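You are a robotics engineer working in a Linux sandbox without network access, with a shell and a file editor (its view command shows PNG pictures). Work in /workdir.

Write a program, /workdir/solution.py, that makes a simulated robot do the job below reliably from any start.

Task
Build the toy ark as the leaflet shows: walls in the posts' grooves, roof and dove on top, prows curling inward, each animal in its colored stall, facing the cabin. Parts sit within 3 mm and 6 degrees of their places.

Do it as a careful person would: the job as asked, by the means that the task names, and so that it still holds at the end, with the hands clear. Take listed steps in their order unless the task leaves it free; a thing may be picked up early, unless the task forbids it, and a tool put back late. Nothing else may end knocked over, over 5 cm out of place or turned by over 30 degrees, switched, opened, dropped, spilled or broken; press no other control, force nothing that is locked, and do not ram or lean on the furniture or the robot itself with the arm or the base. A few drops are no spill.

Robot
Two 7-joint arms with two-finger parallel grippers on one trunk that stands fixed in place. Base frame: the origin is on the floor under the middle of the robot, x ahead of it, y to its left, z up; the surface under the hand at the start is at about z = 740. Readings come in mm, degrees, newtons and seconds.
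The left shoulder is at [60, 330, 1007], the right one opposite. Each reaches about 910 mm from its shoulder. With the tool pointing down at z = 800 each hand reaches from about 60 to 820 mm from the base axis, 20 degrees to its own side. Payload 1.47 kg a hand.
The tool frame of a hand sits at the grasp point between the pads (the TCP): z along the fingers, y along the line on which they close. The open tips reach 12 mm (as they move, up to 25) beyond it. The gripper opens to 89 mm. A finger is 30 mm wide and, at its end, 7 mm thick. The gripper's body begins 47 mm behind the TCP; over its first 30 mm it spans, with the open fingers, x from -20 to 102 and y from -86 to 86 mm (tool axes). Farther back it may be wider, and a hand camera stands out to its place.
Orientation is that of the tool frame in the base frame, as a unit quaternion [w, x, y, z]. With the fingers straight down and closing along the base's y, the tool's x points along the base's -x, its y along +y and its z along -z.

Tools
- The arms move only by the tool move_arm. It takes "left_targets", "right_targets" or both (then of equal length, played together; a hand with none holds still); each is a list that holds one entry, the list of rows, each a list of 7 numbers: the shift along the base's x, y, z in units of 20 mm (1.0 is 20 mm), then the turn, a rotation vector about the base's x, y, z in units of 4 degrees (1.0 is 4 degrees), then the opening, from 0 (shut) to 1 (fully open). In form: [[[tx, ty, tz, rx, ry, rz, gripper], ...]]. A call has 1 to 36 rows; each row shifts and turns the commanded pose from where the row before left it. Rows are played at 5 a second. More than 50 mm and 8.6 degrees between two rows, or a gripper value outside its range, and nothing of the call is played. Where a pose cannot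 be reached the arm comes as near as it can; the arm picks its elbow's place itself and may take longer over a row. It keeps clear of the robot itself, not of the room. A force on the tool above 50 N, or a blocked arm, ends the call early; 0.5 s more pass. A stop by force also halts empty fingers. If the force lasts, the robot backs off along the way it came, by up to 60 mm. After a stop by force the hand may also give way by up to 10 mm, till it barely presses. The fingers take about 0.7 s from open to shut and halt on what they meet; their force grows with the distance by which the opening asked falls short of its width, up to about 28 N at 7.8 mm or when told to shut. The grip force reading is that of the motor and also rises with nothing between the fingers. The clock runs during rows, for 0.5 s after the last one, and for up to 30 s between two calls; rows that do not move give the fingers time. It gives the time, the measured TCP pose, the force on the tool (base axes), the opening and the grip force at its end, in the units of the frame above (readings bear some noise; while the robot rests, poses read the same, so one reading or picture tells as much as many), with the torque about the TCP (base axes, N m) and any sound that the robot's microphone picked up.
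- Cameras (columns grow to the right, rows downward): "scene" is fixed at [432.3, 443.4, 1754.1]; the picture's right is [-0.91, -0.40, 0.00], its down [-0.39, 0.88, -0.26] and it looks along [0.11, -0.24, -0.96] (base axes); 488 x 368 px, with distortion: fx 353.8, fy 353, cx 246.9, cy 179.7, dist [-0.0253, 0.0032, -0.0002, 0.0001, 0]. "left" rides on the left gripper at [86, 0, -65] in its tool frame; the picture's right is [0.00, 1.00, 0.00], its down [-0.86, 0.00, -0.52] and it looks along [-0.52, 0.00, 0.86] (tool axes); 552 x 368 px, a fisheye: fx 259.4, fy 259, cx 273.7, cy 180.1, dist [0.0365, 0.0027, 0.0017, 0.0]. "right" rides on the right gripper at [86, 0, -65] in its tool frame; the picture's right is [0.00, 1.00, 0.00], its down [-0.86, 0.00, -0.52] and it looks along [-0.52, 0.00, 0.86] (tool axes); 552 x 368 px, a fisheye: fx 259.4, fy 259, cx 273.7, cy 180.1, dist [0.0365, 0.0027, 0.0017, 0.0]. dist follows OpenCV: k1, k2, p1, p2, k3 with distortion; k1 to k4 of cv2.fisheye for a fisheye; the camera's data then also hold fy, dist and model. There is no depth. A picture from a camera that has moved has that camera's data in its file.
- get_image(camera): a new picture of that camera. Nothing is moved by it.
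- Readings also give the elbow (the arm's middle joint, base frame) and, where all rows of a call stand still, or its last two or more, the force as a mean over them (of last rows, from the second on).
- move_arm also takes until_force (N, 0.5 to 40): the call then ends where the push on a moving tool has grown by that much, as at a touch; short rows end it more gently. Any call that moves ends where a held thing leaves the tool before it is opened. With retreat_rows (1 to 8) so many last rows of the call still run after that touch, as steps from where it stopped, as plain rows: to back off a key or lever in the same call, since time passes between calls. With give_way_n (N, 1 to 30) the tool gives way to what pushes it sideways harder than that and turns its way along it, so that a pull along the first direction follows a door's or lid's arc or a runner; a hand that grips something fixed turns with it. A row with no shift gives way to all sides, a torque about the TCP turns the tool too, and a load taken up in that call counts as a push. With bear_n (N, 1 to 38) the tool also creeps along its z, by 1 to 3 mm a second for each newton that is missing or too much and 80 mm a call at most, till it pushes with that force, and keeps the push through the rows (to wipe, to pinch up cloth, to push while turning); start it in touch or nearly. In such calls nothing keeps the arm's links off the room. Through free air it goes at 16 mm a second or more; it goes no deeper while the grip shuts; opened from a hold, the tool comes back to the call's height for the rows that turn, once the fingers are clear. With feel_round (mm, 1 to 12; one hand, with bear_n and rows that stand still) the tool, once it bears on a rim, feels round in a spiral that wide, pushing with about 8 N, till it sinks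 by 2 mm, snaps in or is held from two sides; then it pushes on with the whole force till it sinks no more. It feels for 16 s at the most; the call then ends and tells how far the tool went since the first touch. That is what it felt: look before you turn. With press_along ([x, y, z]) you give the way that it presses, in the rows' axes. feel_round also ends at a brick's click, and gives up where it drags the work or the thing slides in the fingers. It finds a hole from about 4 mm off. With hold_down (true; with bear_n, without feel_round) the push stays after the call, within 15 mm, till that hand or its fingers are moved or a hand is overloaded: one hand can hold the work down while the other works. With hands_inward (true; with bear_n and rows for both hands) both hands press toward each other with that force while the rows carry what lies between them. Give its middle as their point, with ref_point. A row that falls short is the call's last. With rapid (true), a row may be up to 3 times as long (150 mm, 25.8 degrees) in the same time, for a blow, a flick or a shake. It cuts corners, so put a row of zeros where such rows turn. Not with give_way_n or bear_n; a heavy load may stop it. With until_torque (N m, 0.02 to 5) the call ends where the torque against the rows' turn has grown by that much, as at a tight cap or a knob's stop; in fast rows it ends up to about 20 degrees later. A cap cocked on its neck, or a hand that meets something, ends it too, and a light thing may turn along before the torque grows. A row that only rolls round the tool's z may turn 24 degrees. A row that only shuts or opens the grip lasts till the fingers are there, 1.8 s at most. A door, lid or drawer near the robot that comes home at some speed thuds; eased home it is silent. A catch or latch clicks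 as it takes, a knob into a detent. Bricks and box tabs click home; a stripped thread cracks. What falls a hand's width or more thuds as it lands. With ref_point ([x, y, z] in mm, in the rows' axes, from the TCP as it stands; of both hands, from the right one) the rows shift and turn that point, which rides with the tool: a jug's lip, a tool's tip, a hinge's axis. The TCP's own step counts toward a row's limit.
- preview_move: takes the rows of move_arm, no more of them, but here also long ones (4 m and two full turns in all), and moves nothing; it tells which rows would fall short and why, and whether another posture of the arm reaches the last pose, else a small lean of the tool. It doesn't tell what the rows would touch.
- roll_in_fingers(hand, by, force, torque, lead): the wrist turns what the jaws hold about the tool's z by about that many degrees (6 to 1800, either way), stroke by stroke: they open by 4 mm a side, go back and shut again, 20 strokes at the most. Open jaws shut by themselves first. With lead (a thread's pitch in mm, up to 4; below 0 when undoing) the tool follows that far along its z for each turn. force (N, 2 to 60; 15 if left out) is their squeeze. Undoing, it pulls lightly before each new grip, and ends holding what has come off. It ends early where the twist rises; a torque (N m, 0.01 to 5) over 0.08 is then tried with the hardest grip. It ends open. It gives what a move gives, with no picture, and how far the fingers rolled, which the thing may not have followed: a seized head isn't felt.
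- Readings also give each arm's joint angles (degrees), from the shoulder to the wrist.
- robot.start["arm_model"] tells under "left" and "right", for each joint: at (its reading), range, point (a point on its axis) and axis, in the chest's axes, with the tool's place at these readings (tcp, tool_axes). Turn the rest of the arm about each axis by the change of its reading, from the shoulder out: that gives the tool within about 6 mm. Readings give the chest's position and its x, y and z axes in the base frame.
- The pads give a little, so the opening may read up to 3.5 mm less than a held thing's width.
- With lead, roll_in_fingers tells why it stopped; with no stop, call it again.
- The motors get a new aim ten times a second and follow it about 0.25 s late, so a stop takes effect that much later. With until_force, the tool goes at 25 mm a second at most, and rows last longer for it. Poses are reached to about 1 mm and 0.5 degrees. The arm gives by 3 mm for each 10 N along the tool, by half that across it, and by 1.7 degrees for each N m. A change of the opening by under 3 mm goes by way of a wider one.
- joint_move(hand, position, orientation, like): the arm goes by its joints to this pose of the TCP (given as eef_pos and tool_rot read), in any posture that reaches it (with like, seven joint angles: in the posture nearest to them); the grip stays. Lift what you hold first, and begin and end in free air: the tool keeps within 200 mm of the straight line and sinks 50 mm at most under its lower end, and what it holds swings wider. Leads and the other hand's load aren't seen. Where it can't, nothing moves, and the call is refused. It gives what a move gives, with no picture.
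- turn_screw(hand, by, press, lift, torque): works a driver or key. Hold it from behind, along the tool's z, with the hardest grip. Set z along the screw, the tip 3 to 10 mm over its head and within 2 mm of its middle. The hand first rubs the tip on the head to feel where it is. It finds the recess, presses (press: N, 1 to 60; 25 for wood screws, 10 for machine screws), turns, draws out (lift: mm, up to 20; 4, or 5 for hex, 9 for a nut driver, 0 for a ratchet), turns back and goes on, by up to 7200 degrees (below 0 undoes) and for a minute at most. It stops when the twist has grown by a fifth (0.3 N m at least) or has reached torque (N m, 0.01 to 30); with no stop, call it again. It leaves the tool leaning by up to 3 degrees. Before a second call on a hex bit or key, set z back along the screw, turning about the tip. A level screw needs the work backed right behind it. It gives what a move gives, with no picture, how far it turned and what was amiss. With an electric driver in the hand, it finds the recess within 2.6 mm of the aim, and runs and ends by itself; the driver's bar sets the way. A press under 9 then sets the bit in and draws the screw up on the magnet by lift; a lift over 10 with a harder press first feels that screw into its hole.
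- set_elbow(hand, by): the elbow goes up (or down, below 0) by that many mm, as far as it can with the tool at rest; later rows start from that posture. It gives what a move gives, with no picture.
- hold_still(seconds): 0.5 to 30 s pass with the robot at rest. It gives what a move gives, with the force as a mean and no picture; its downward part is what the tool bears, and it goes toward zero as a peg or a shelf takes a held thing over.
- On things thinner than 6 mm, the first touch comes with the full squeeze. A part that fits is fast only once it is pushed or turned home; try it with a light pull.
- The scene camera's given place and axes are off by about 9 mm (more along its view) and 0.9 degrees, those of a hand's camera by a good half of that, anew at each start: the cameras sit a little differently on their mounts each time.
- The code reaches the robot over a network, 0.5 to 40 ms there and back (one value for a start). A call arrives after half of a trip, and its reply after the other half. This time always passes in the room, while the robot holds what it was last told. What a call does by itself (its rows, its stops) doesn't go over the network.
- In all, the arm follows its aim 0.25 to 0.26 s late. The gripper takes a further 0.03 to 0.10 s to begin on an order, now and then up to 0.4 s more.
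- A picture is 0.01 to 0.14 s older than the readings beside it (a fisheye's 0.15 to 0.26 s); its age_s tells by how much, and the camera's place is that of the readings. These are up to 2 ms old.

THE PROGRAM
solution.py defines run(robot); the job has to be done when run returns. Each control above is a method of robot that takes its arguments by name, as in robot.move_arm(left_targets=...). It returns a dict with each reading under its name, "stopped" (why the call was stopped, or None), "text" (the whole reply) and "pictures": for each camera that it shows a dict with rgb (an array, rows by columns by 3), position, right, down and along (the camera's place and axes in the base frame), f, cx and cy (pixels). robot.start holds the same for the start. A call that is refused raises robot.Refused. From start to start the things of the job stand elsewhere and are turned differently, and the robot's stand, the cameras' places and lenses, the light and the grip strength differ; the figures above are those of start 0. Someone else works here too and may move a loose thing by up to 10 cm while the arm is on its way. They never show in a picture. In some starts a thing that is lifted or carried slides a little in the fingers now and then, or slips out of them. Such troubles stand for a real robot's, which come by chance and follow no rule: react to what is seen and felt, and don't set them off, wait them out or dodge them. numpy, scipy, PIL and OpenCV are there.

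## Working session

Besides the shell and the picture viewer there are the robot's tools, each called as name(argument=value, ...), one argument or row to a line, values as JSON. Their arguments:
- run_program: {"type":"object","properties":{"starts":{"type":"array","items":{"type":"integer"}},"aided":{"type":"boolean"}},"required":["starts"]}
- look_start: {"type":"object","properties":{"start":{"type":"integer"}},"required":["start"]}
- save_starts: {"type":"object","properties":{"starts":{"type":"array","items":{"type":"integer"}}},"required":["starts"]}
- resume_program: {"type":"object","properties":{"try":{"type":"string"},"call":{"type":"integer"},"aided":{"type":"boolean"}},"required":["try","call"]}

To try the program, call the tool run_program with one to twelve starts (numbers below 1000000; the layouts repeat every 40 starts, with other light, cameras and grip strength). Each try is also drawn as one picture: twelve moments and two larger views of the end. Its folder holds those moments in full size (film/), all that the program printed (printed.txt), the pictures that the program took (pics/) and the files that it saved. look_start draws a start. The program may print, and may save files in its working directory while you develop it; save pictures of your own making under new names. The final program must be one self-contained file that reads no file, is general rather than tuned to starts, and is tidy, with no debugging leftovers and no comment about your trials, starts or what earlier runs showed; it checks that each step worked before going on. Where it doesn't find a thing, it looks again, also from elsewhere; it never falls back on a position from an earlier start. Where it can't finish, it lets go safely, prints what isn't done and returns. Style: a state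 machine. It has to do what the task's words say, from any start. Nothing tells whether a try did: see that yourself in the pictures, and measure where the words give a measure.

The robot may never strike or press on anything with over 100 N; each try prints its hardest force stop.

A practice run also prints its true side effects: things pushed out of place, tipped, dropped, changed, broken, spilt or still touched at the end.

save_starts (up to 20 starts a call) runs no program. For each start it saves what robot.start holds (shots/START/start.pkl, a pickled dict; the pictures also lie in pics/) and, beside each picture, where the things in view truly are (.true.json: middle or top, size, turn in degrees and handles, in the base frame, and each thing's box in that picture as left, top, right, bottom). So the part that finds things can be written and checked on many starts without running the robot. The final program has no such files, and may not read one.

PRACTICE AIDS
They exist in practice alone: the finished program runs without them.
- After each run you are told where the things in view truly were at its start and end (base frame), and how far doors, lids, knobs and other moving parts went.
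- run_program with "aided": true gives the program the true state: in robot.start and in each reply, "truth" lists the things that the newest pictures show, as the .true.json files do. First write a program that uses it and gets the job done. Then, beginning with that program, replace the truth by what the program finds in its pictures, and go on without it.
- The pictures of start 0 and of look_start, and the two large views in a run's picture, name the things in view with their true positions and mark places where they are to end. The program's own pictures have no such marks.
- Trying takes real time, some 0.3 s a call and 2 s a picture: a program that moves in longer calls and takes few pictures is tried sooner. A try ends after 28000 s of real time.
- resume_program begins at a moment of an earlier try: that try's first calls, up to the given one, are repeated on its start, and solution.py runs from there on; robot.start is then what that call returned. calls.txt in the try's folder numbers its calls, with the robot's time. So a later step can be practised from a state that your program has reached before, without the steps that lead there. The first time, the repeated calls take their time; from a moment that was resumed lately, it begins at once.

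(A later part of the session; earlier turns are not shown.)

```bash
cd /workdir && cat src/c_vision.py
```

```text
# ------------------------------------------------------------------ pictures

# Each paint beside the table's, in log colour: red against green, blue against both, the slant and the two
# spreads of its cloud, and its darkest and brightest shade.
PAINTS = np.array([
    (-0.005, 0.005, 0.0, 0.018, 0.028, -0.8, 0.3),
    (0.255, -0.32, -0.43, 0.02, 0.055, -0.9, 0.35),
    (0.40, -0.45, -0.5, 0.06, 0.14, -2.0, -0.2),
    (0.168, -0.213, -0.46, 0.02, 0.07, -1.0, 0.45),
    (0.89, -0.41, -0.9, 0.08, 0.09, -1.3, -0.1),
    (0.66, -0.98, -0.32, 0.05, 0.18, -1.2, -0.05),
    (0.28, -1.14, -0.08, 0.04, 0.22, -1.2, 0.1),
    (0.026, 0.125, 0.0, 0.024, 0.035, -1.05, 0.15),
    (0.09, 0.015, 0.0, 0.022, 0.045, -0.6, 0.55),
    (-0.22, -0.305, 0.35, 0.06, 0.09, -1.9, -0.45),
    (-0.33, 0.5, -1.07, 0.05, 0.16, -1.2, -0.3)])
TINTS = np.array([(1, -1, 0), (-0.5, -0.5, 1), (1 / 3, 1 / 3, 1 / 3)], "f4")


class Camera:
    """A hand camera's mount, and how it renders the toy's paints."""

    def __init__(self):
        self.mount = NOMINAL_MOUNT
        self.evidence = self.burnt_out = None

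    def learn_colours(self, samples):
        """From pixels that are mostly table, rate every colour for each paint: 1 is it, -1 is the table."""
        logs = np.log(samples + 8.0)
        tints = logs @ TINTS.T
        unclipped = tints[samples.max(1) <= max(248, np.percentile(samples.max(1), 5)), :2]
        tint = np.percentile(unclipped, [25, 60], axis=0).diagonal()
        for radius in (0.1, 0.05, 0.03):
            near = length(unclipped - tint) < radius
            tint = np.median(unclipped[near], 0) if near.any() else tint
        table = np.linalg.solve(TINTS, [*tint, 0])
        table += np.median(logs[(length(tints[:, :2] - tint) < 0.06) | (samples.min(1) > 215), 2]) - table[2]
        colours = np.indices((64, 64, 64), "f4").reshape(3, -1).T * 4 + 1.5
        logs, clipped = (np.log(colours + 8) - table).astype("f4"), colours > 248
        grain = 1.6 / (colours.mean(1) + 8)
        likeness = []
        for red, blue, slant, narrow, wide, darkest, brightest in PAINTS.astype("f4"):
            paint = np.linalg.solve(TINTS, [red, blue, 0]).astype("f4")
            shade = (((logs - paint) * ~clipped).sum(1) + 0.01 * brightest) / ((~clipped).sum(1) + 0.01)
            a, b, shade = TINTS @ np.where(clipped, np.maximum(logs, paint + shade[:, None]), logs).T
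            far = (a - red - slant * (b - blue)) ** 2 / (narrow ** 2 + grain ** 2)
            far += (b - blue) ** 2 / (wide ** 2 + grain ** 2) + ((shade - shade.clip(darkest, brightest)) / 0.12) ** 2
            likeness.append(1 / (1 + (far / 6) ** 2))
        self.evidence = np.array([like - likeness[TABLE] for like in likeness], "f2")
        self.evidence[TABLE] = likeness[TABLE] - np.max(likeness[1:], 0) * ~clipped.any(1)
        self.burnt_out = likeness[TABLE] * likeness[WHITE] * clipped.any(1)


# How free a thing is, in mm along and in degrees about the base's axes.
ON_LEVEL, ADRIFT = (4, 4, 0.01, 0.01, 0.01, 6), (3, 3, 2, 5, 5, 5)
IN_SLOT, SEATED = (1, 1, 0.2, 2, 2, 1), (0.5, 0.5, 0.1, 0.3, 0.3, 0.5)


class Thing:
    """Its pose is None while it is missing; with an anchor (a hand, the hull, the roof) it rides along with that."""

    def __init__(self, name, pose=None, play=ON_LEVEL):
        self.name, self.model, self.offset, self.play = name, MODELS[name], pose, play
        self.anchor = self.job = self.last_seen = None
        self.moves, self.slides, self.crowded = 0, 0, True

    @property
    def pose(self):
        if self.anchor is None:
            return self.offset
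        return None if self.anchor.pose is None else self.anchor.pose @ self.offset

    @pose.setter
    def pose(self, pose):
        self.offset = inverse(self.anchor.pose) @ pose if self.anchor else pose

    def attach(self, anchor):
        pose, self.anchor = self.pose, anchor
        self.pose = pose

    def lose(self):
        self.last_seen, self.crowded = self.middle, True
        self.offset = self.anchor = self.job = None

    @property
    def middle(self):
        return carry(self.pose, self.model.middle)

    @property
    def hang(self):
        """How far it reaches from the hand that holds it."""
        return length(carry(self.offset, self.model.corners)).max()


class Body(NamedTuple):
    """Something that only hides other things."""
    model: Solid
    pose: np.ndarray


class View:
    """A picture from a hand's fisheye camera, with the place that it was taken from."""

    def __init__(self, picture, tool, width, camera):
        self.rgb = np.ascontiguousarray(picture["rgb"], "u1")
        self.focal = np.array([picture["f"], picture["fy"]])
        self.centre = np.array([picture["cx"], picture["cy"]])
        self.lens = np.r_[picture["dist"][3::-1], 1]
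        self.size = np.array(self.rgb.shape[1::-1])
        self.tool, self.hand, self.camera = tool, hand_solid(round(width), False), camera

    @property
    def pose(self):
        return self.tool @ self.camera.mount

    @property
    def eye(self):
        return self.pose[:3, 3]

    def project(self, points):
        pose = self.pose
        local = (points - pose[:3, 3]) @ pose[:3, :3]
        radius = np.hypot(local[..., 0], local[..., 1]) + 1e-9
        angle = np.arctan2(radius, local[..., 2])
        bent = angle * np.polyval(self.lens, angle * angle)
        return local[..., :2] * (bent / radius)[..., None] * self.focal + self.centre

    def inside(self, pixels):
        framed = np.abs(pixels - self.size / 2) < self.size / 2 - 4
        return framed[..., 0] & framed[..., 1] & (length(pixels - self.centre) < 280)

    def shows(self, points, things, slack=1.0):
        """Which points lie in the picture with neither the hand nor one of the things before them."""
        seen, eye = self.inside(self.project(points)), self.eye
        rays, ranges = unit(points[seen] - eye), self.hand.cast(self.tool, eye, unit(points[seen] - eye))
        for thing in things:
            ranges = np.minimum(ranges, thing.model.cast(thing.pose, eye, rays))
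        seen[seen] = ranges >= length(points[seen] - eye) - slack
        return seen

    @cached_property
    def codes(self):
        return (cv2.GaussianBlur(self.rgb, (3, 3), 0.5) // 4).astype("i4") @ np.array([4096, 64, 1], "i4")

    def code_at(self, pixels):
        column, row = np.moveaxis(np.clip(pixels + 0.5, 0, self.size - 1).astype(int), -1, 0)
        return self.codes[row, column]

    def evidence(self, pixels, paints):
        return self.camera.evidence[paints, self.code_at(pixels)].astype("f4")

    def agreement(self, pixels, paints):
        """As the evidence, but a burnt-out pixel, which may be table or a light paint, gives half the benefit."""
        codes = self.code_at(pixels)
        return self.camera.evidence[paints, codes] + self.camera.burnt_out[codes] / 2

    def colours(self, pixels):
        pixels = pixels.astype("f4")
        return cv2.remap(self.rgb, pixels[..., 0], pixels[..., 1], cv2.INTER_CUBIC).astype("f4")


def scan_edges(view, thing, others, steps):
    """For each edge sample that ought to show: point, normal, pixels per mm, and the colours at steps across it."""
    model, pose, eye = thing.model, thing.pose, view.eye
    points = carry(pose, model.edges[:, 0])
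    along, first, second = (model.edges[:, 1:] @ pose[:3, :3].T).transpose(1, 0, 2)
    rays = unit(points - eye)
    facing = np.minimum(dot(first, rays), dot(second, rays)) < -0.05
    index = np.flatnonzero(facing & (np.abs(dot(along, rays)) < 0.97))
    index = index[view.shows(points[index], [thing, *others], 0.6)]
    points, normals = points[index], unit(np.cross(along[index], rays[index]))
    pixels = view.project(points)
    across = view.project(points + normals) - pixels
    lines = pixels[:, None] + steps[:, None] * unit(across)[:, None]
    return points, normals, length(across), view.colours(lines) if len(index) else np.zeros((0, len(steps), 3))


def contrast(thing, views, others):
    """How many more of the thing's edge samples lie on a step of colour than do not; those that coincide count once."""
    total = 0.0
    for view in views:
        points, _, _, profiles = scan_edges(view, thing, others, np.arange(-1.5, 2))
        pixels = view.project(points)
        crowds = (length(pixels[:, None] - pixels) < 2.5).sum(1)
        total += np.clip(length(profiles[:, 2:] - profiles[:, :-2]).max(1) / 12 - 1, -1, 1) @ (1 / crowds)
    return total


def slippage(part, view):
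    """How far above or below its supposed pose a held part shows, if clearly so."""
    heights = np.arange(-16, 16.1, 0.5)
    scores = np.array([contrast(Thing(part.name, shift(height * Z) @ part.pose), [view], []) for height in heights])
    height = heights[np.argmax(scores - 8 * (np.abs(heights) > 1.5))]
    return height if abs(height) > 1.5 else 0.0


def match_edges(view, thing, others, span):
    """Look for the thing's edges within span pixels of where its pose puts them.

    Gives rows of point, normal, offset along the normal in mm and pixels per mm, and the number of edge
    samples that ought to show.
    """
    steps = np.arange(-span - 1.5, span + 1.6, 0.5)
    points, normals, scale, profile = scan_edges(view, thing, others, steps)
    slope = length(profile[:, 2:] - profile[:, :-2])
    left, peak, right = slope[:, 1:-3], slope[:, 2:-2], slope[:, 3:-1]
    merit = np.minimum(peak, 40) * ((peak >= left) & (peak > right) & (peak > 5)) / (1 + (steps[3:-3] / span) ** 2)
    rows, best = np.arange(len(points)), merit.argmax(1)
    left, peak, right = left[rows, best], peak[rows, best], right[rows, best]
    offset = steps[3:-3][best] + 0.25 * (left - right) / (left - 2 * peak + right - 1e-6)
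    found = merit[rows, best] > 0
    return np.c_[points, normals, offset / scale, scale][found], len(points)


def solve(jacobian, offsets, spread, drift, noise):
    """Robust linear least squares in pixels, with a prior of the given spread about zero drift."""
    step = np.zeros(len(spread))
    for softness in (3, 2, 1.4, 1, 1):
        weights = 1 / (1 + ((offsets - jacobian @ step) / (softness * noise)) ** 2) ** 2
        weighted = jacobian.T * weights / (2 * noise) ** 2
        information = weighted @ jacobian + np.diag(1 / spread ** 2)
        step = np.linalg.solve(information, weighted @ offsets - drift / spread ** 2)
    return step


def levers(matches, frame):
    """Pixels that each matched edge moves per mm along, and per degree about, the frame's axes."""
    points, normals = matches[:, :3] - frame[:3, 3], matches[:, 3:6]
    return np.c_[normals @ frame[:3, :3], np.radians(np.cross(points, normals)) @ frame[:3, :3]] * matches[:, 7:]


def nudge(step):
    return shift(step[:3]) @ turn(step[3:])


FINE, COARSE = (4, 2.5, 1.5, 1.5), (10, 8, 6, 4, 2.5, 1.5, 1.5)


def refine(thing, views, others, spread, frame=None, spans=FINE):
    """Fit the thing's pose to its edges; spread says how free it is along and about the frame's axes.

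    Gives the share of its edges that were found, and their number.
    """
    frame = shift(thing.pose[:3, 3]) if frame is None else frame
    spread, drift = np.array(spread, float), np.zeros(6)
    for span in spans:
        found = [match_edges(view, thing, others, span) for view in views]
        matches = np.vstack([rows for rows, _ in found])
        jacobian, offsets = levers(matches, frame), matches[:, 6] * matches[:, 7]
        step = solve(jacobian, offsets, spread, drift, 0.4 * span)
        thing.pose = frame @ nudge(step) @ inverse(frame) @ thing.pose
        drift += step
    expected = max(sum(count for _, count in found), 1)
    return (np.abs(offsets - jacobian @ step) < 0.7).sum() / expected, expected


def calibrate(hull, views, spans):
    """Fit the hull's pose and the mounts of the hand cameras together to the deck; gives the share of edges found."""
    cameras = list({id(view.camera): view.camera for view in views}.values())
    spread = np.r_[20, 20, 3, 0.02, 0.02, 5, np.tile([8, 8, 12, 1, 1, 1], len(cameras))]
    drift = np.zeros(len(spread))
    for span in spans:
        frame, jacobians, offsets, expected = shift(hull.pose[:3, 3]), [], [], 0
        for view in views:
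            matches, count = match_edges(view, hull, [], span)
            jacobian = np.zeros((len(matches), len(spread)))
            column = 6 + 6 * cameras.index(view.camera)
            jacobian[:, :6], jacobian[:, column:column + 6] = levers(matches, frame), -levers(matches, view.pose)
            jacobians.append(jacobian)
            offsets.append(matches[:, 6] * matches[:, 7])
            expected += count
        jacobian, offsets = np.vstack(jacobians), np.concatenate(offsets)
        step = solve(jacobian, offsets, spread, drift, 0.4 * span)
        hull.pose = frame @ nudge(step[:6]) @ inverse(frame) @ hull.pose
        for camera, change in zip(cameras, step[6:].reshape(-1, 6)):
            camera.mount = camera.mount @ nudge(change)
        drift += step
    return (np.abs(offsets - jacobian @ step) < 0.7).sum() / max(expected, 1)


def support(model, poses, views):
    """For each pose, how far the pictures show the model's paints where it puts them (1) or bare table (-1)."""
    probes, paints, weights = model.probes
    points = probes[:, 0] @ poses[:, :3, :3].transpose(0, 2, 1) + poses[:, None, :3, 3]
    normals = probes[:, 1] @ poses[:, :3, :3].transpose(0, 2, 1)
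    total, mass = np.zeros(len(poses)), np.full(len(poses), 1e-6)
    for view in views:
        pixels = view.project(points)
        weight = np.maximum(dot(normals, unit(view.eye - points)), 0) * weights * view.inside(pixels)
        total += (weight * view.agreement(pixels, paints)).sum(1)
        mass += weight.sum(1)
    return total / mass


def likeness(thing, views, others):
    """How far the views show the thing's paints on it and not around it, and the share of it that they show."""
    model, (probes, paints, weights) = thing.model, thing.model.probes
    points, normals = carry(thing.pose, probes[:, 0]), probes[:, 1] @ thing.pose[:3, :3].T
    halo = carry(thing.pose, model.edges[::3, 0] + 3 * unit(model.edges[::3, 2] + model.edges[::3, 3]))
    total, mass, whole, spill = 0.0, 1e-6, 1e-6, [0.0]
    for view in views:
        weight = np.maximum(dot(normals, unit(view.eye - points)), 0) * weights
        seen = weight > 0
        seen[seen] = view.shows(points[seen], [thing, *others])
        total += weight[seen] @ view.agreement(view.project(points[seen]), paints[seen])
        mass, whole = mass + weight[seen].sum(), whole + weight.sum()
        bare = view.shows(halo, [thing, *others], -np.inf)
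        spill.extend(view.evidence(view.project(halo[bare]), model.paint).clip(0))
    return total / mass - np.mean(spill), mass / whole


def moved(pose, pivot, steps):
    """The pose after each step of x, y and yaw about an upright through the pivot."""
    steps = np.array(steps, float)
    moves = np.tile(np.eye(4), (len(steps), 1, 1))
    moves[:, :3, :3] = Rotation.from_euler("z", steps[:, 2:], degrees=True).as_matrix()
    moves[:, :3, 3] = pivot - moves[:, :3, :3] @ pivot + steps * [1, 1, 0]
    return moves @ pose


def climb(model, pose, views, stride, swing, rounds=5):
    """Slide and turn a pose on its level towards the best support."""
    pattern = np.array(list(itertools.product((0, -1, 1), repeat=3))) * [stride, stride, swing]
    for _ in range(rounds):
        poses = moved(pose, carry(pose, model.middle), pattern)
        scores = support(model, poses, views)
        pose, pattern = poses[scores.argmax()], pattern * 0.65
    return scores.max(), pose


def guesses(model, rests, seed, views):
    """Likely poses of the model about the seed, with their support: the best few, and the best in each rest."""
    stride, found = model.radius / 7, []
    for rest in rests:
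        for quarter in range(0, 360, 90):
            steps = itertools.product((-stride, 0, stride), (-stride, 0, stride), range(quarter, quarter + 90, 15))
            poses = moved(shift(seed) @ rest, seed, list(steps))
            scores = support(model, poses, views)
            found.append((scores.max(), poses[scores.argmax()]))
    found.sort(key=lambda guess: -guess[0])
    found = [climb(model, pose, views, 0.6 * stride, 7) for score, pose in found[:1 + 3 * len(rests)]
             if score > max(found[0][0] - 0.2, 0.05)]
    found.sort(key=lambda guess: -guess[0])
    ups = [tuple(pose[2, :3].round(2)) for _, pose in found]
    return [guess for rank, guess in enumerate(found)
            if guess[0] > found[0][0] - 0.15 and (rank <= len(rests) // 2 or ups[rank] not in ups[:rank])]


def tumble(model, pose, views, spread, climbers=12):
    """Shake a pose, by the spread along and about the axes, towards the best support; gives pairs, the best first."""
    random, poses, spread = np.random.default_rng(0), pose[None], np.array(spread, float)
    for count, size in [(1600, spread)] + [(40, np.minimum(spread, 30) * 0.7 ** power) for power in range(2, 8)]:
        tried, steps = np.repeat(poses, count, 0), random.normal(size=(len(poses) * count, 6)) * size
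        steps[::count] = 0
        middles = tried[:, :3, :3] @ model.middle + tried[:, :3, 3] + steps[:, :3]
        tried[:, :3, :3] = Rotation.from_rotvec(steps[:, 3:], True).as_matrix() @ tried[:, :3, :3]
        tried[:, :3, 3] = middles - tried[:, :3, :3] @ model.middle
        scores = support(model, tried, views)
        best = np.argsort(-scores)[:climbers] if len(poses) == 1 else \
            scores.reshape(-1, count).argmax(1) + count * np.arange(climbers)
        poses = tried[best]
    return sorted(zip(scores[best], poses), key=lambda guess: -guess[0])


def distinct(model, found, count):
    """The first few of the rated poses that differ from one another."""
    kept = []
    for _, pose in found:
        if all(length(carry(pose - other, model.corners)).max() > 8 for other in kept):
            kept.append(pose)
    return kept[:count]


def best_fit(name, poses, views, others, spread):
    """Fit each pose to the edges; gives the share of edges found for the best one, and that one."""
    trials = [Thing(name, pose, spread) for pose in poses]
    fits = [refine(trial, views, others, spread, shift(trial.middle)) for trial in trials]
    best = np.argmax([(share - 0.5) * count for share, count in fits])
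    return fits[best][0], trials[best]


def fit_in_hand(part, views, width, square):
    """The pose of a held part in the tool frame, from views that are given in that frame."""
    loose = 0.01 if square else 1
    found = tumble(part.model, part.offset, views, (8, loose, 10, 6 * loose, 16, 6 * loose))
    hand, spread = Body(hand_solid(round(width)), np.eye(4)), (4, 0.4 + loose, 4, 0.2 + 4 * loose, 6, 0.2 + 4 * loose)
    share, best = best_fit(part.name, [part.offset, *distinct(part.model, found, 4)], views, [hand], spread)
    return best.pose if share > 0.45 else part.offset


def best_views(views, middle, radius, others, count):
    """The nearest views that show most of a ball about the middle."""
    points = middle + np.array([(0, 0, 0), (1, 0, 0), (-1, 0, 0), (0, 1, 0), (0, -1, 0), (0, 0, 0.5)]) * radius / 2
    rated = [(view.shows(points, others, radius / 2).mean(), view) for view in views]
    rated = [(length(view.eye - middle) / seen ** 2, view) for seen, view in rated if seen > 0.45]
    return [view for _, view in sorted(rated, key=lambda pair: pair[0])[:count]]


class Layer:
    """A level grid over the work area, and where each picture shows its cells clear of all known things."""

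    STEP, CORNER, SHAPE = 5.0, np.array([380.0, -560.0]), (128, 240)

    def __init__(self, views, height, known):
        cells = self.cells()
        self.points, self.seen = np.c_[cells, np.full(len(cells), height)], []
        for view in views:
            index = np.flatnonzero(length(self.points - view.eye) < 560)
            index = index[view.shows(self.points[index], known, -np.inf)]
            weights = (250 / length(self.points[index] - view.eye)) ** 2
            self.seen.append((view, index, view.project(self.points[index]), weights))

    @classmethod
    def cells(cls):
        return np.indices(cls.SHAPE).reshape(2, -1).T * cls.STEP + cls.CORNER

    def average(self, reading):
        total, mass = np.zeros(len(self.points)), np.full(len(self.points), 0.15)
        for view, index, pixels, weights in self.seen:
            total[index] += weights * reading(view, pixels)
            mass[index] += weights
        return (total / mass).reshape(self.SHAPE)

    def evidence(self, paint):
        return self.average(lambda view, pixels: view.evidence(pixels, paint))

    def peaks(self, paint, size, allowed):
        """The allowed cells where the paint makes a blob of about this size, the clearest first."""
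        evidence = self.evidence(paint).clip(-0.3)
        near, around = (cv2.GaussianBlur(evidence, (0, 0), size * share / self.STEP) for share in (0.2, 0.7))
        score = near - around.clip(0)
        index = np.flatnonzero((score >= cv2.dilate(score, np.ones((5, 5)))) & (score > 0.03) & allowed)
        return self.points[index[np.argsort(-score.flat[index])]]
```

```bash
cd /workdir && cat src/g_build.py
```

```text
# ------------------------------------------------------------------ the job

SWEEP = [(500, 400, 980, 180, 15), (640, 380, 980, 180, 35), (560, 330, 960, -90, 0), (430, 170, 960, -45, 0),
         (520, 60, 980, 90, 0), (620, 80, 980, 180, 35)]
DECK_VIEWS = [(90, 180, 0, 145), (130, -90, 0, 145), (20, 90, 0, 145), (60, 180, 30, 160)]
SAG = 62.0  # a move by the joints may sink 50 mm below its ends
SEARCHES, MOVES_PER_JOB, LOOKS_PER_MOVE, SETBACKS = 3, 20, 4, 40


class Builder:
    """The state machine: each state acts, checks what came of it and returns the next state."""

    def __init__(self, robot):
        self.robot, self.scene = robot, Scene()
        self.arms = [Arm(robot, side) for side in ("left", "right")]
        self.move = self.origin = None
        self.views, self.sought, self.moves = [], [], Counter()
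        self.searches = self.looks = self.setbacks = self.inspections = 0

    def run(self):
        state = self.survey
        while state:
            state = self.step(state)
        undone = Counter(job.name for job in self.scene.open_jobs())
        print("Not done: " + ", ".join(f"{count} x {name}" for name, count in undone.items()) if undone
              else "The ark is built.")

    def step(self, state):
        """Run one state; whatever goes wrong in it leads to recovery, and too much of that to the end."""
        try:
            return state()
        except Exception as trouble:
            print(f"{state.__name__}: {trouble}")
            self.setbacks += 1
            return None if self.setbacks > SETBACKS + 3 else self.finish if self.setbacks > SETBACKS else self.recover

    # -------------------------------------------------------------- helpers

    def held(self):
        return next((part for part in self.scene.parts if part.anchor in self.arms), None)

    def insist_on_hold(self):
        if self.move.arm.width < 2.5:
            raise Setback(f"the {self.move.thing.name} has left the fingers")

    def suits(self, place, room=0.0):
        """Whether the held part, as it lies in the fingers, can be taken to the place."""
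        _, part, arm, grasp, _, _ = self.move
        return place is self.origin or (
            (place.pose @ inverse(part.offset))[2, 2] < -0.45 and
            Planner(self.scene, self.arms).fits(arm, part, place, grasp._replace(tool=inverse(part.offset)), room))

    def go(self, arm, goal, *then):
        """Take one arm to the goal, with the other one out of its way."""
        other = self.arms[arm is self.arms[0]]
        self.cross(other, other.parking)
        self.cross(arm, goal, *then)

    def cross(self, arm, goal, *then):
        """Carry a part low, so that it has not far to fall; else go by the joints, above everything."""
        if alike(arm.aim, goal, 1, 1):
            return
        part, road = self.held(), []
        hangs = [-(hand_solid(0).corners @ end[2, :3]).min() for end in (arm.aim, goal)]
        if part and part.anchor is arm:
            hangs.append(part.hang)
            road = Planner(self.scene, self.arms).low_road(arm, part, goal, *then)
        if road:
            arm.skim(road, goal)
        else:
            arm.travel(goal, self.scene.top() + SAG + max(hangs), *then)

    def tour(self, arm, poses):
        """Pictures from those of the poses that the arm can take."""
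        views = []
        for pose in poses:
            pose = arm.aloft(pose, self.scene.top() + (130 if self.held() else 40))
            if arm.reaches([pose]):
                self.go(arm, pose)
                views.append(arm.look())
        return views

    def sweep(self, arms):
        """Pictures of the whole table, from other places with each search."""
        back, swing = 25 * self.searches, 20 * self.searches
        return [view for arm in arms for view in self.tour(arm, [
            shift(x - back, y * arm.sign, z) @ down((yaw + swing) * arm.sign, lean) for x, y, z, yaw, lean in SWEEP])]

    def circle_round(self, arm, point):
        """Pictures of a spot from all sides."""
        return self.tour(arm, [shift(point[:2], self.scene.table + 170) @ down(yaw * arm.sign, lean) @ shift(out * X)
                               for yaw, lean, out in ((-80, 0, 15), (180, 15, 0), (80, 0, 15), (10, 0, 15))])

    def watch(self, arm, thing):
        """Look from where the arm is, and insist that the thing is still in its place."""
        view = arm.look()
        if not self.scene.confirm(thing, [view]):
            thing.lose()
        self.scene.notice_gaps(view)
        if thing.pose is None:
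            raise Setback(f"the {thing.name} is not seen where it was")
        return view

    # -------------------------------------------------------------- finding things

    def survey(self):
        """Find the hull, adjust both cameras on its deck, and find everything else."""
        scene, hull = self.scene, self.scene.hull
        hull.pose, far = None, self.sweep(self.arms)
        table = np.array([(x, y, scene.table) for x in range(470, 800, 6) for y in range(-330, 330, 6)])
        for arm in self.arms:
            arm.camera.mount = NOMINAL_MOUNT
            shown = [(view, table[view.shows(table, []) & (length(table - view.eye) < 450)])
                     for view in far if view.camera is arm.camera]
            arm.camera.learn_colours(np.vstack([view.colours(view.project(points)[None])[0] for view, points in shown]))
        scene.search([hull], far, DECK, 0.3)
        if hull.pose is None:
            raise Setback("the hull is not seen")
        calibrate(hull, far, (10, 7, 4))
        hull.pose = scene.judge("hull", hull.pose, best_views(far, hull.middle, 100, [], 6), [], ON_LEVEL)[1].pose
        views = far + [view for arm in self.arms[::-1] for view in self.tour(arm, [
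            shift(hull.pose[:2, 3] + (0, side * arm.sign), scene.table + height) @ down(yaw * arm.sign, lean)
            for side, yaw, lean, height in DECK_VIEWS])]
        if calibrate(hull, views, COARSE) < 0.76 - 0.1 * self.searches:
            raise Setback("the pictures of the hull do not agree")
        scene.table = hull.pose[2, 3]
        scene.search_fixtures(views)
        scene.search_parts(views)
        scene.map_table(views)
        self.views = views
        return self.choose

    def search(self):
        """Look for what is missing: around where it was last seen, then everywhere and around the likeliest spot."""
        scene, part = self.scene, self.held()
        arms = [part.anchor] if part else self.arms
        spots = [thing.last_seen for thing in scene.missing() if thing.last_seen is not None]
        spot = spots[0] if spots and not self.searches else scene.suspect
        self.views = self.views[-20:] + self.sweep(arms) if self.searches or not spots else []
        if spot is not None:
            self.views += self.circle_round(min(arms, key=lambda arm: length(arm.shoulder - spot)), spot)
        self.searches += 1
        scene.search([scene.hull], self.views, DECK, 0.6)
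        if scene.hull.pose is not None:
            if scene.missing([scene.leaflet, scene.rack, scene.holder]) and len(self.views) > 3:
                scene.search_fixtures(self.views)
            scene.search_parts(self.views, CONVINCING + 0.13 * (SEARCHES - self.searches))
        self.sought = scene.missing()
        return self.choose

    def inspect(self):
        """Look the work over from all sides; a part that does not sit right is taken up again."""
        scene = self.scene
        self.inspections += 1
        views = [view for arm in self.arms
                 for view in self.circle_round(arm, scene.hull.middle + 110 * arm.sign * Y)]
        if not scene.confirm(scene.hull, views):
            scene.hull.lose()
            return self.choose
        before = scene.open_jobs()
        for part in scene.known():
            if part.job and part.name not in ("post", *WALLS):
                scene.examine(part, views)
        scene.settle()
        return self.finish if scene.open_jobs() == before else self.choose

    # -------------------------------------------------------------- moving things

    def choose(self):
        """Decide on the next move: for the first open job, in the leaflet's order, that can be done."""
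        scene, planner = self.scene, Planner(self.scene, self.arms)
        if any(thing not in self.sought for thing in scene.missing()):
            self.sought, self.searches = scene.missing(), 0
        if scene.missing([scene.hull, *scene.parts]) and self.searches < SEARCHES:
            return self.search
        if scene.hull.pose is None:
            return self.finish
        scene.settle()
        if self.held():
            return self.replan
        for job in scene.ready_jobs():
            self.move = planner.next_move(job) if self.moves[job] < MOVES_PER_JOB else None
            if self.move:
                self.moves[job] += 1
                self.move.thing.moves += 1
                self.looks = 0
                return self.approach
        return self.inspect if self.inspections < SEARCHES else self.finish

    def approach(self):
        """Hover above the thing and make sure of its pose."""
        _, thing, arm, grasp, _, pull = self.move
        expected = Place(thing.pose)
        self.go(arm, shift(HOVER * Z) @ thing.pose @ grasp.tool, thing.pose @ grasp.tool)
        arm.grip(grasp.opening)
        self.watch(arm, thing)
        if any(part not in self.sought for part in self.scene.missing()):
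            return self.choose
        if not expected.holds(thing, 5, 10):
            return self.choose
        return self.pick if pull is None else self.drag

    def drag(self):
        """Draw the thing with a fingertip behind an edge, or else on top of it; it is then looked for afresh."""
        _, thing, arm, grasp, _, pull = self.move
        hook = thing.pose @ grasp.tool
        thing.slides += 1
        thing.lose()
        arm.edge(shift(16 * Z) @ hook)
        touched = arm.steer(np.eye(4), hook, 1, 2, 3)
        if arm.pose[2, 3] > hook[2, 3] + (4 if grasp.square else 12):
            raise Setback(f"the finger met something above its hold on the {thing.name}")
        if grasp.square:
            arm.glide(shift(2 * touched * Z) @ arm.aim)
            arm.glide(shift(pull) @ arm.aim, 5, 12)
            arm.glide(shift(-3 * unit(pull)) @ arm.aim)
        else:
            arm.wipe(np.outer(np.linspace(-0.2, 1, 25).clip(0), pull[:2]), 3)
        arm.glide(arm.within_reach(shift(HOVER * Z) @ arm.aim))
        return self.choose

    def pick(self):
        """Go down, shut the fingers, check the width between them, and lift."""
        _, part, arm, grasp, _, _ = self.move
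        tool = part.pose @ grasp.tool
        gain = 0.7 if abs(tool[2, 1]) < 0.03 else 1
        if arm.glide(raised(tool, 35), 5, 4) or arm.steer(np.eye(4), tool, gain, 5, 4):
            arm.barred.append(shift(HOVER * Z) @ tool)
            part.lose()
            raise Setback(f"the hand met something on its way down to the {part.name}")
        arm.grip(0)
        if abs(arm.width + 1 - grasp.width) > (2.5 if grasp.square else 8):
            part.lose()
            raise Setback(f"the fingers closed to {arm.width:.0f} mm on the {part.name}, not {grasp.width:.0f}")
        error = inverse(tool) @ arm.pose
        self.origin = Place(part.pose, cost=1.0)
        self.scene.unprop(part)
        part.anchor, part.job = arm, None
        part.offset = inverse(grasp.tool @ shift(error[:3, 3] * (X + Z)) @ turn(twist(np.eye(4), error) * Y))
        arm.edge(shift(HOVER * Z) @ arm.aim, 10)
        return self.transport if (grasp.square or part.name in WALLS) and part.play != ADRIFT else self.measure

    def measure(self):
        """Show the held part to the other hand's camera, from three sides, to see how it lies in the fingers."""
        _, part, arm, grasp, _, _ = self.move
        other, towards, views = self.arms[arm is self.arms[0]], 80 * arm.sign, []
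        points = np.vstack([carry(thing.pose, thing.model.cloud) for thing in self.scene.known(part)])
        floor = points[points[:, 0] < 540 + part.hang, 2].max(initial=self.scene.table + 40)
        height = max(floor + HEADROOM + part.hang, self.scene.top() + 25)
        shows = [shift(510, 80 * arm.sign, height) @ down(towards + (90 + roll) * arm.sign) for roll in (-45, 0, 45)]
        self.go(arm, shows[0], shows[1])
        viewpoint = shift(carry(shows[1] @ part.offset, part.model.middle)) @ down(towards + 180, 70, towards)
        viewpoint = viewpoint @ shift(-30, 0, -95 - part.model.radius)
        other.travel(viewpoint @ shift(-70 * Z), self.scene.top() + 90, viewpoint)
        other.glide(viewpoint)
        for show in shows:
            arm.glide(show)
            arm.rest()
            views.append(other.look())
            views[-1].tool = inverse(arm.pose) @ other.pose
        other.glide(viewpoint @ shift(-70 * Z))
        self.insist_on_hold()
        part.offset = fit_in_hand(part, views, arm.width, grasp.square)
        return self.replan

    def transport(self):
        """Carry the part to a point above its place."""
        _, part, arm, _, place, _ = self.move
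        tool = place.pose @ inverse(part.offset)
        self.looks += 1
        self.go(arm, shift(place.rise * Z) @ tool, tool)
        return self.align

    def align(self):
        """Above the place: see where it is now, and whether the part has slid in the fingers."""
        _, part, arm, _, place, _ = self.move
        view = self.watch(arm, place.anchor) if place.anchor in self.scene.parts + [self.scene.hull] else arm.look()
        self.insist_on_hold()
        if self.looks == 1 and self.move.grasp.square and part.name not in WALLS and slippage(part, view):
            return self.measure
        return self.insert if self.suits(place) else self.replan

    def replan(self):
        """With a part in the hand: go on to its place if that still can be done, or else set it down."""
        _, part, _, _, place, _ = self.move
        if self.looks >= LOOKS_PER_MOVE or not self.suits(place):
            stops = sorted(Planner(self.scene, self.arms).stops(part, lying=True), key=lambda stop: (
                stop.cost + 10 * (stop.pose[2, 2] < 0.9)))
            place = next((stop for stop in stops if self.suits(stop, 1.5)), self.origin)
            self.move, self.looks = self.move._replace(place=place), 1
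        return self.transport

    def sunk(self):
        """How far the held part's foot is below the rim of its place."""
        _, part, _, _, place, _ = self.move
        self.insist_on_hold()
        return place.pose[2, 3] + place.depth - part.pose[2, 3]

    def insert(self):
        """Lower the part; where it meets the rim, feel for the opening."""
        _, part, arm, _, place, _ = self.move
        rim, wall = shift(place.depth * Z) @ place.pose, part.name in WALLS
        for attempt in range(8 if wall else min(self.looks, 2)):
            miss = 0.3 * np.sqrt(attempt * self.looks) * turn(Z, 137.5 * attempt + 90 * self.looks)[:3, 0]
            touched = any(arm.steer(part.offset, shift(miss + height * Z) @ rim, gain)
                          for height, gain in ((12, 1), (5, 1), (2.5, 0.5))[bool(attempt):])
            touched = touched or arm.glide(shift(-7 * Z) @ arm.aim, 1.5, 2.5)
            if not place.depth and touched and (self.sunk() > -2 or self.looks > 2):
                return self.release
            if self.sunk() < -0.9 - 0.6 * self.looks:
                break
            for radius in () if wall or not place.depth else (1.0, 1.6, 2.2):
                if self.sunk() < 2.5:
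                    arm.rub(radius, 2.5)
            if self.sunk() > 2.5:
                return self.press
            arm.glide(shift(6 * Z) @ arm.aim)
        return self.withdraw

    def press(self):
        """Take the part down till it bears, ease it on if that is short of its seat, and check the depth."""
        _, part, arm, _, place, _ = self.move
        for radius in (0.6, 1.2, 0):
            bears = (arm.glide(shift(min(self.sunk() - place.depth - 2, -2) * Z) @ arm.aim, 3, 2.5) or
                     arm.glide(shift(-6 * Z) @ arm.aim, 2, 2.5))
            short = place.depth - self.sunk()
            if short < 1.3:
                break
            if radius:
                arm.rub(radius, 5)
        leeway = 1 + 0.6 * self.looks
        if not (bears and -1 - leeway < short < (18 if part.name in WALLS and place.depth > 18 else leeway)):
            return self.withdraw
        return self.centre if place.anchor in self.scene.parts else self.release

    def centre(self):
        """The roof has play between the walls: draw it to their middle by the dove, before that is let go."""
        _, dove, arm, _, place, _ = self.move
        arm.glide(shift((self.scene.hull.pose - dove.pose)[:2, 3], 1) @ arm.aim, 1.5, 3)
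        place.anchor.pose = shift((dove.pose - place.pose)[:2, 3], 0) @ place.anchor.pose
        return self.release

    def withdraw(self):
        """Lift a part that did not go in, to measure it and try again."""
        _, part, arm, _, place, _ = self.move
        arm.glide(shift((place.rise - place.depth + self.sunk()) * Z) @ arm.aim)
        if self.looks >= LOOKS_PER_MOVE:
            raise Setback(f"the {part.name} does not go into its place")
        return self.measure

    def release(self):
        """Let go, rise, and see that the part stays in its place."""
        _, part, arm, grasp, place, _ = self.move
        part.attach(None)
        part.pose, part.play = place.pose, IN_SLOT if place.anchor else ON_LEVEL
        arm.grip(grasp.opening)
        arm.edge(arm.within_reach(raised(arm.aim, HOVER)))
        self.watch(arm, part)
        if part.name == "post" and place.anchor and arm.aim[2, 2] > -0.85:
            self.scene.confirm(part, self.circle_round(arm, part.middle))
        return self.choose

    # -------------------------------------------------------------- trouble, and the end

    def recover(self):
        """See what the hands hold, and back them away."""
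        for arm in self.arms:
            arm.rest()
            arm.aim, part = arm.pose, self.held()
            if part and part.anchor is arm and arm.width < 2.5:
                part.lose()
            if not arm.opening and not (self.held() and part.anchor is arm):
                arm.grip(arm.width + 2 * GAP)
            if arm.pose[2, 3] < self.scene.top() + 30:
                arm.glide(arm.within_reach(shift(HOVER * Z) @ arm.aim), 5, 15)
        if self.views:
            return self.choose
        self.searches += 1
        return self.survey if self.searches < SEARCHES else self.finish

    def finish(self):
        """Put back what is still held, and take both hands clear."""
        part = self.held()
        if part:
            arm, tool = part.anchor, self.origin.pose @ inverse(part.offset)
            self.go(arm, shift(HOVER * Z) @ tool, tool)
            arm.glide(shift(-2 * Z) @ tool, 3, 3)
            part.attach(None)
            arm.grip(arm.width + 2 * GAP)
        self.go(self.arms[0], self.arms[0].parking)


def run(robot):
    Builder(robot).run()
```

```bash
cd /workdir && cat src/f_plan.py
```

```text
# ------------------------------------------------------------------ plans

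LEANS = (0, 12, -12, 24, -24, 36, -36, 45, -45, 54, -54)
GAP = 4.0
DETOUR = 5.0
CLEARINGS = 4
SLIDE = 70.0
HEADROOM = 24.0
HANDY_DEPTH, HANDY_REACH = 705.0, 762.0


class Grasp(NamedTuple):
    """The tool's pose in a thing's frame, the width between the pads, the opening on the way in, and its flaws."""
    tool: np.ndarray
    width: float
    opening: int
    cost: float = 0.0
    square: bool = True


class Move(NamedTuple):
    """An arm takes a thing to a place by a grasp or, with a pull, draws it that way with a fingertip."""
    cost: float
    thing: Thing
    arm: Arm
    grasp: Grasp
    place: Place = None
    pull: np.ndarray = None


def pinch(model, pad, square):
    """The grasp that results when pads, 10 mm from their ends at this frame, close on the model."""
    points = carry(inverse(pad), model.cloud)
    beside = np.maximum(np.abs(points[:, 0]) - 15, np.abs(points[:, 2] + 6) - 16)
    between = points[beside < 0]
    if len(between) < 6:
        return None
    low, high = between[:, 1].min(), between[:, 1].max()
    opening = round(high - low + (2 if square else 3.5) * GAP)
    patches = [between[np.abs(between[:, 1] - face) < (0.6 if square else 1.2), ::2] for face in (low, high)]
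    centres = np.array([patch.mean(0) for patch in patches])
    lever = length(carry(pad, np.insert(centres.mean(0), 1, 0)) - model.mass_centre)
    cost = length(centres[0] - centres[1]) / 8 + (lever + abs(centres[0, 0])) / 30
    if square:
        cost += (22 / (10 + min(2 * abs(np.linalg.det(np.cov(patch.T, bias=True))) ** 0.25 for patch in patches))) ** 5
    else:
        slope = np.ptp(points[beside < 3, 1]) - (high - low)
        cost += 2 + slope + (10 / (4 + min(length(np.ptp(patch, axis=0)) for patch in patches))) ** 2
    tool = pad @ shift(0, (low + high) / 2, 10 - fingertip(high - low))
    if cost > 6 or opening > FULL_OPENING or \
            hand_solid(opening).distance(carry(inverse(tool), model.cloud), 3).min() < 2.5:
        return None
    return Grasp(tool, high - low, opening, cost, square)


@lru_cache(None)
def grasps(name, up, square):
    """Ways to pinch a part that rests with this direction up: square on its flat sides, or any other way."""
    model, leaning, found = MODELS[name], name in WALLS and 0.15 < abs(up[1]) < 0.75, []
    axis = Y if leaning else min((Y, X, Z), key=lambda direction: abs(direction @ up) // 0.4)
    up = unit(up - axis * (axis @ up))
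    level = shift(model.mass_centre)
    level[:3, :3] = np.c_[np.cross(axis, up), axis, up]
    for skew, lean in itertools.product(range(0, 180, 30), LEANS):
        frame = level @ turn(Z, skew)
        if square != (np.abs(frame[0 if name == "post" else 1:2, 1]).max() > 0.99):
            continue
        points, tried = carry(inverse(frame), model.cloud), []
        corner = np.abs(turn(Y, lean)[2, :3]) @ (15, 0, 10)
        for along in np.ptp(points[:, 0]) * np.array([0, 0.15, -0.15, 0.3, -0.3, 0.5, -0.5][:5 + 2 * leaning]):
            top = points[np.abs(points[:, 0] - along) < 15, 2].max()
            tried += [pinch(model, frame @ shift(along, 0, lowest + corner) @ turn(Y, lean) @ down(0), square)
                      for lowest in np.unique(np.maximum(top - np.array([13, 20, 28, 38]), points[:, 2].min() + 1.3))]
        tried = sorted(filter(None, tried), key=lambda grasp: grasp.cost)[:None if leaning else 10 if square else 4]
        found += [grasp._replace(tool=grasp.tool @ turn(Z, flip)) for grasp in tried for flip in (0, 180)]
    return found


@lru_cache(None)
def repertoire(name, ups, kinds):
    """The grasps of these kinds for all the directions up, with their tool poses and the corners of their hands."""
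    choices = [grasp for up in ups for square in kinds for grasp in grasps(name, up, square)]
    hands = [carry(grasp.tool, hand_solid(grasp.opening).corners) for grasp in choices]
    return choices, np.array([grasp.tool for grasp in choices]), np.array(hands, "f4")


class Planner:
    """Chooses moves for the scene as it stands."""

    def __init__(self, scene, arms):
        self.scene, self.arms, self.rated = scene, arms, {}

    def cloud(self, thing, middle):
        """Points of all other things near the middle."""
        points = np.vstack([carry(other.pose, other.model.cloud) for other in self.scene.known(thing)])
        return points[length((points - middle)[:, :2]) < 220]

    def clearance(self, tool, opening, cloud):
        hand = hand_solid(opening)
        lowest = carry(tool, hand.corners)[:, 2].min()
        points = carry(inverse(tool), cloud[cloud[:, 2] > lowest - 8])
        return min(hand.distance(points, 8).min(initial=8), lowest - self.scene.table + 1)

    def fits(self, arm, thing, place, grasp, room=1.5):
        tool = place.pose @ grasp.tool
        return (self.clearance(tool, grasp.opening, self.cloud(thing, tool[:3, 3])) > room and
                arm.reaches([shift(0, 0, place.rise) @ tool, tool]))

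    def low_road(self, arm, part, goal, *then):
        """Poses that carry a held part to the goal just above what is in its way; none if the arm cannot do that."""
        poses = arm.course(goal)
        for pose in poses:
            cloud = self.cloud(part, pose[:3, 3])
            while self.clearance(shift(8 * Z - HEADROOM * Z) @ pose, round(arm.width), cloud) < 8 or (
                    part.model.distance(carry(inverse(pose @ part.offset), cloud), HEADROOM) < HEADROOM).any():
                pose[2, 3] += 8
        apart = np.abs(np.subtract.outer(range(len(poses)), range(len(poses))))
        poses[:, 2, 3] = (poses[:, 2, 3] - 15 * (apart - 2).clip(0)).max(1)
        return list(poses) if arm.follows([*poses, goal, *then]) else []

    def rate(self, part, place, choices, tools, hands):
        """What it costs each arm (rows) to hold the part at the place by each grasp (columns)."""
        pose, key = place.pose, (place.pose.tobytes(), id(choices))
        if key in self.rated:
            return self.rated[key]
        tools = pose @ tools
        lean = np.degrees(np.arccos(-tools[:, 2, 2].clip(-1, 1)))
        spare = np.array([np.minimum(arm.spare(tools), arm.spare(shift(place.rise * Z) @ tools)) for arm in self.arms])
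        level = np.abs(tools[:, 2, 1]) < (0.45 if place.anchor or place.cost else 0.65)
        usable = (spare > 0) & (lean < max(LEANS) + 3) & level
        room = (hands @ pose[2, :3].astype("f4")).min(1) + pose[2, 3] - self.scene.table + 1
        if place.anchor or not place.cost:
            cloud = self.cloud(part, pose[:3, 3])
            for index in np.flatnonzero(usable.any(0) & (room > 1.5)):
                room[index] = self.clearance(tools[index], choices[index].opening, cloud)
        costs = (lean / 30) ** 2 + (np.maximum(30 - spare, 0) / 30) ** 2 + (np.maximum(8 - room, 0) / 4) ** 2
        return self.rated.setdefault(key, np.where(usable & (room > 1.5), costs, np.inf).astype("f4"))

    def stops(self, part, reserved=(), lying=False):
        """Places where the part can wait: free slots, and roomy spots on the table."""
        scene, model = self.scene, part.model
        stops = [Place(inverse(stand.pose) @ pose, stand, SLOT_DEPTH, 1.0)
                 for stand, pose in scene.slots(part.name, lying) if not scene.clashes(Thing(part.name, pose), part)]
        rests = [] if part.name in WALLS else model.rests[:1]
        if lying:
            firm = 0 if part.name in ("post", "roof", *WALLS) else 45 if abs(part.pose[2, 1]) > 0.5 else 12
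            rests = [rest for rest in model.rests if rest[2, 2] > 0.9 or model.tipping(rest) > firm]
        for rest in rests:
            radius, wobble = length(carry(rest, model.corners)[:, :2]).max() + 10, (11 / model.tipping(rest)) ** 2
            stops += [Place(flat(*spot, scene.table, yaw) @ rest, cost=wobble + (max(45 - room, 0) / 25) ** 2)
                      for spot, room in scene.free_spots(part, radius, reserved)[:6 if lying else 16]
                      for yaw in range(0, 360, 30)]
        return stops

    def route(self, part, seats, stops, kinds=(True,)):
        """The first move on the cheapest way, by any of the stops, to one of the seats; with no seats, to a stop."""
        places = [Place(part.pose), *seats, *stops]
        ups = sorted({tuple(place.pose[2, :3].round(1) + 0.0) for place in places})
        choices, tools, hands = repertoire(part.name, tuple(ups), kinds)
        if not choices:
            return None
        costs = np.array([self.rate(part, place, choices, tools, hands) for place in places])
        flaws, rough = np.array([(grasp.cost, not grasp.square) for grasp in choices], "f4").T
        tolls = np.array([flaws + place.cost + DETOUR * (bool(place.cost) + rough * bool(place.anchor))
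                          for place in places], "f4")[:, None]
        goals = np.array([bool(place.cost) != bool(seats) for place in places]) & (np.arange(len(places)) > 0)
        for _ in range(80):
            left = np.where(goals, 0, np.inf).astype("f4")
            for _ in range(4 if stops else 1):
                onward = costs + tolls + left[:, None, None]
                left = np.minimum(left, (costs + onward.min(0)).min((1, 2)))
            if np.isinf(left[0]):
                return None
            here, holds, totals = 0, [], costs + onward.min(0)
            while not goals[here]:
                way = np.unravel_index(totals[here].argmin(), totals[here].shape)
                holds += [(here, *way), (here := onward[:, way[0], way[1]].argmin(), *way)]
            failed = next((hold for hold in holds
                           if not self.fits(self.arms[hold[1]], part, places[hold[0]], choices[hold[2]])), None)
            if failed is None:
                place, arm, grasp = holds[1]
                return Move(left[0], part, self.arms[arm], choices[grasp], places[place])
            place, arm, grasp = failed
            nearby = length(tools[:, :3, 3] - tools[grasp, :3, 3]) < 8
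            costs[place, arm, nearby & (dot(tools[:, :3, 0], tools[grasp, :3, 0]) > 0.999)] = np.inf
        return None

    def relay(self, part, seats, reserved=()):
        """A move by way of a stop, with a square grasp if that will do; a fallen part may be turned over by stages."""
        return (self.route(part, seats, self.stops(part, reserved)) or
                self.route(part, seats, self.stops(part, reserved, part.pose[2, 2] < 0.9), (True, False)))

    def bring(self, parts, seats):
        """The best move that takes one of the parts to one of the seats, or on its way there."""
        move = cheapest(self.route(part, seats, []) for part in parts)
        if move and move.cost < 2 * DETOUR:
            return move
        return cheapest([move, *(self.relay(part, seats) for part in parts)])

    def clear(self, things, reserved=()):
        """A move that sets one of the things aside."""
        moves = (self.relay(thing, [], reserved) for thing in things if thing.moves < CLEARINGS)
        return next(filter(None, moves), None)

    def nearest_arm(self, point):
        return min(self.arms, key=lambda arm: length(arm.shoulder - point))

    def draw(self, thing, hooks, pull, goal):
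        """Pull a thing by one of the hooks; if loose parts are in its way to the goal, set one aside first."""
        scene, arm, moves = self.scene, self.nearest_arm((thing.pose @ hooks[0].tool)[:3, 3]), []
        for hook in hooks:
            tools = [shift(step) @ thing.pose @ hook.tool for step in (0 * Z, pull, HOVER * Z)]
            if arm.reaches(tools):
                cloud = self.cloud(thing, tools[0][:3, 3])
                room = min(self.clearance(tool, hook.opening, cloud) for tool in tools[:2])
                moves.append(Move(hook.cost + (DETOUR if room < 2 else 0), thing, arm, hook, pull=pull))
        move = cheapest(moves)
        if move:
            swept = [Thing(thing.name, pose) for pose in (shift(pull / 2) @ thing.pose, goal)]
            near = [part for part in scene.loose(thing) if min(separation(part, other) for other in swept) < 8]
            if move.cost >= DETOUR:
                near += scene.neighbours(thing, (thing.pose @ move.grasp.tool)[:3, 3])[:1]
            reserved = np.vstack([carry(other.pose, other.model.cloud) for other in swept])
            return self.clear(near, reserved) or (move if move.cost < DETOUR else None)
        return None

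    def draw_hull(self, margin=0):
        """If some seats are hard to reach, draw the hull's farther end in with a fingertip in an outer stall."""
        hull, rack = self.scene.hull, self.scene.rack
        shoulder = self.nearest_arm((hull if rack.pose is None else rack).middle).shoulder
        facing = turn(Z, 0 if hull.pose[0, 1] > 0 else 180)
        axis = (hull.pose @ facing)[:3, 0]
        end, slant = np.copysign(STALLS["lion"][0], axis[0]), abs(axis[0]) * STALLS["lion"][0]
        cabin = carry(hull.pose, [(55, 0, 0), (-55, 0, 0), (0, 43, 0), (0, -43, 0)])
        excess = max(hull.pose[0, 3] + slant - HANDY_DEPTH, length((cabin - shoulder)[:, :2]).max() - HANDY_REACH)
        if excess < -margin:
            return None
        way = np.clip(max(excess + slant, 1.7 * slant), 15, 40)
        stall = facing @ shift(end, -STALL_ROW, DECK - STALL_DEPTH + 2)
        hooks = [Grasp(stall @ down(0, lean, 90) @ shift(0, -21, 1 - fingertip(35)) @ turn(Z, flip), 0, 35, lean / 15)
                 for lean in (14, 24, 34) for flip in (0, 180)]
        goal = shift(-0.4 * way * X) @ hull.pose @ turn(Z, np.copysign(way / 4.3, end))
        return self.draw(hull, hooks, -(way + 4) * X, goal)

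    def draw_roof(self, roof):
        """Hook the shut fingers behind the nearer end of the ridge, to turn it and draw it in."""
        along, across = (self.nearest_arm(roof.middle).shoulder - roof.middle) @ roof.pose[:3, :2]
        facing = flat(0, 0, 0, 0 if across < 0 else 180)
        spots = (40, 22, 15), (40, 22, 30), (40, 22, 42), (56, 22, 44), (56, 28, 55), (56, 34, 63)
        hooks = [Grasp(facing @ shift(-end * np.sign(along * across), behind, 38) @ down(-90, lean, 90) @
                       shift(15.5, 0, -fingertip(0)), 0, 0, lean / 15) for end, behind, lean in spots]
        pull = -55 * (roof.pose @ facing)[:3, 1]
        return self.draw(roof, hooks, pull, shift(pull / 2) @ roof.pose)

    def draw_part(self, part):
        """Bear down on a fallen part with the shut fingers, and slide it into the open."""
        scene, model, middle = self.scene, part.model, carry(part.pose, part.model.mass_centre)
        points, cloud = carry(part.pose, model.cloud), self.cloud(part, middle)
        skin, normals = carry(part.pose, model.skin[:, 0]), model.skin[:, 1] @ part.pose[:3, :3].T
        tips = np.c_[oblong(0, 0, 31, 15), [fingertip(0)] * 4]
        arm, cells, room = self.nearest_arm(middle), Layer.cells(), scene.room(part).clip(0, 90)
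        ends = np.flatnonzero((abs(length(cells - middle[:2]) - SLIDE) < 1.5) & (room > 30))
        for end in ends[np.argsort(cells[ends, 0] / 4 - room[ends])][::2]:
            pull, hooks = np.r_[cells[end] - middle[:2], 0], []
            gaps = [scene.gap(points + share * pull, part) for share in np.linspace(0, 1, 9)]
            tops = skin[(normals[:, 2] > 0.7) & (normals @ unit(pull) < 0.15)]
            if min(gaps) < min(gaps[0], 1) - 1.5 or not len(tops):
                continue
            for lead, lean, yaw, towards in itertools.product((5, 14, 24), (0, 20, 35, 50), range(0, 360, 45), (
                    heading(-pull), heading(middle - arm.shoulder))):
                tool, spot = down(yaw + towards, lean, towards), middle + lead * unit(pull)
                corners = carry(tool, tips)
                lowest = corners[corners[:, 2] < corners[:, 2].min() + 1].mean(0)
                tool[:3, 3] = tops[length((tops - spot)[:, :2]).argmin()] - lowest
                if arm.spare(np.array([tool, shift(HOVER * Z) @ tool])).min() > 5 and \
                        self.clearance(shift(6 * Z) @ tool, 0, points) > 1:
                    hooks.append(Grasp(inverse(part.pose) @ tool, 0, 0, lean / 20 + lead / 15, False))
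            hooks = (hook for hook in sorted(hooks, key=lambda hook: hook.cost) if all(
                self.clearance(shift(share * pull) @ part.pose @ hook.tool, 0, cloud) > 2.5 for share in (0, 0.5, 1)))
            hooks = list(itertools.islice(hooks, 8))
            if hooks and (move := self.draw(part, hooks, pull, shift(pull) @ part.pose)):
                return move
        return None

    def slide(self, parts):
        """A move that slides one of the parts, if it has fallen on the table."""
        fallen = [part for part in parts if part.pose[2, 2] < 0.9 and not self.scene.aboard(part)]
        return next(filter(None, (self.draw_part(part) for part in fallen if part.slides < CLEARINGS)), None)

    def make_room(self, parts):
        """A move that takes one of the neighbours of the parts well away from them."""
        for part in parts:
            neighbours = self.scene.neighbours(part, part.middle) if part.crowded else []
            part.crowded = bool(neighbours)
            move = self.clear(neighbours, np.c_[circle(*part.middle[:2], 80), [0] * 12])
            if move:
                return move
        return None

    def next_move(self, job):
        """What to do next for the job: make the hull and the parts easy to reach, then bring a part to its seat."""
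        scene, hull = self.scene, self.scene.hull
        parts = [part for part in scene.loose() if part.name == job.name]
        aboard = [part for part in scene.loose() if scene.aboard(part)]
        behind = [part for part in scene.loose() if part.name not in (*WALLS, "roof") and
                  part.middle[0] > hull.middle[0] and abs(part.middle[1] - hull.middle[1]) < 260]
        begun, upright = any(part.job for part in scene.parts), any(part.pose[2, 2] > 0.9 for part in parts)
        tucked = [part for part in scene.loose() if separation(part, hull) < 2]
        move = (self.clear(aboard) or self.make_room(aboard) or self.slide(tucked) or
                (None if begun else self.draw_hull()) or self.clear(behind) or self.bring(parts, scene.seats(job)))
        if not move and upright:
            move = self.draw_roof(*parts) if job.name == "roof" else self.draw_hull(20 if job.name in WALLS else 0)
        return move or self.slide(parts) or self.make_room(parts)


def cheapest(moves):
    return min(filter(None, moves), key=lambda move: move.cost, default=None)
```

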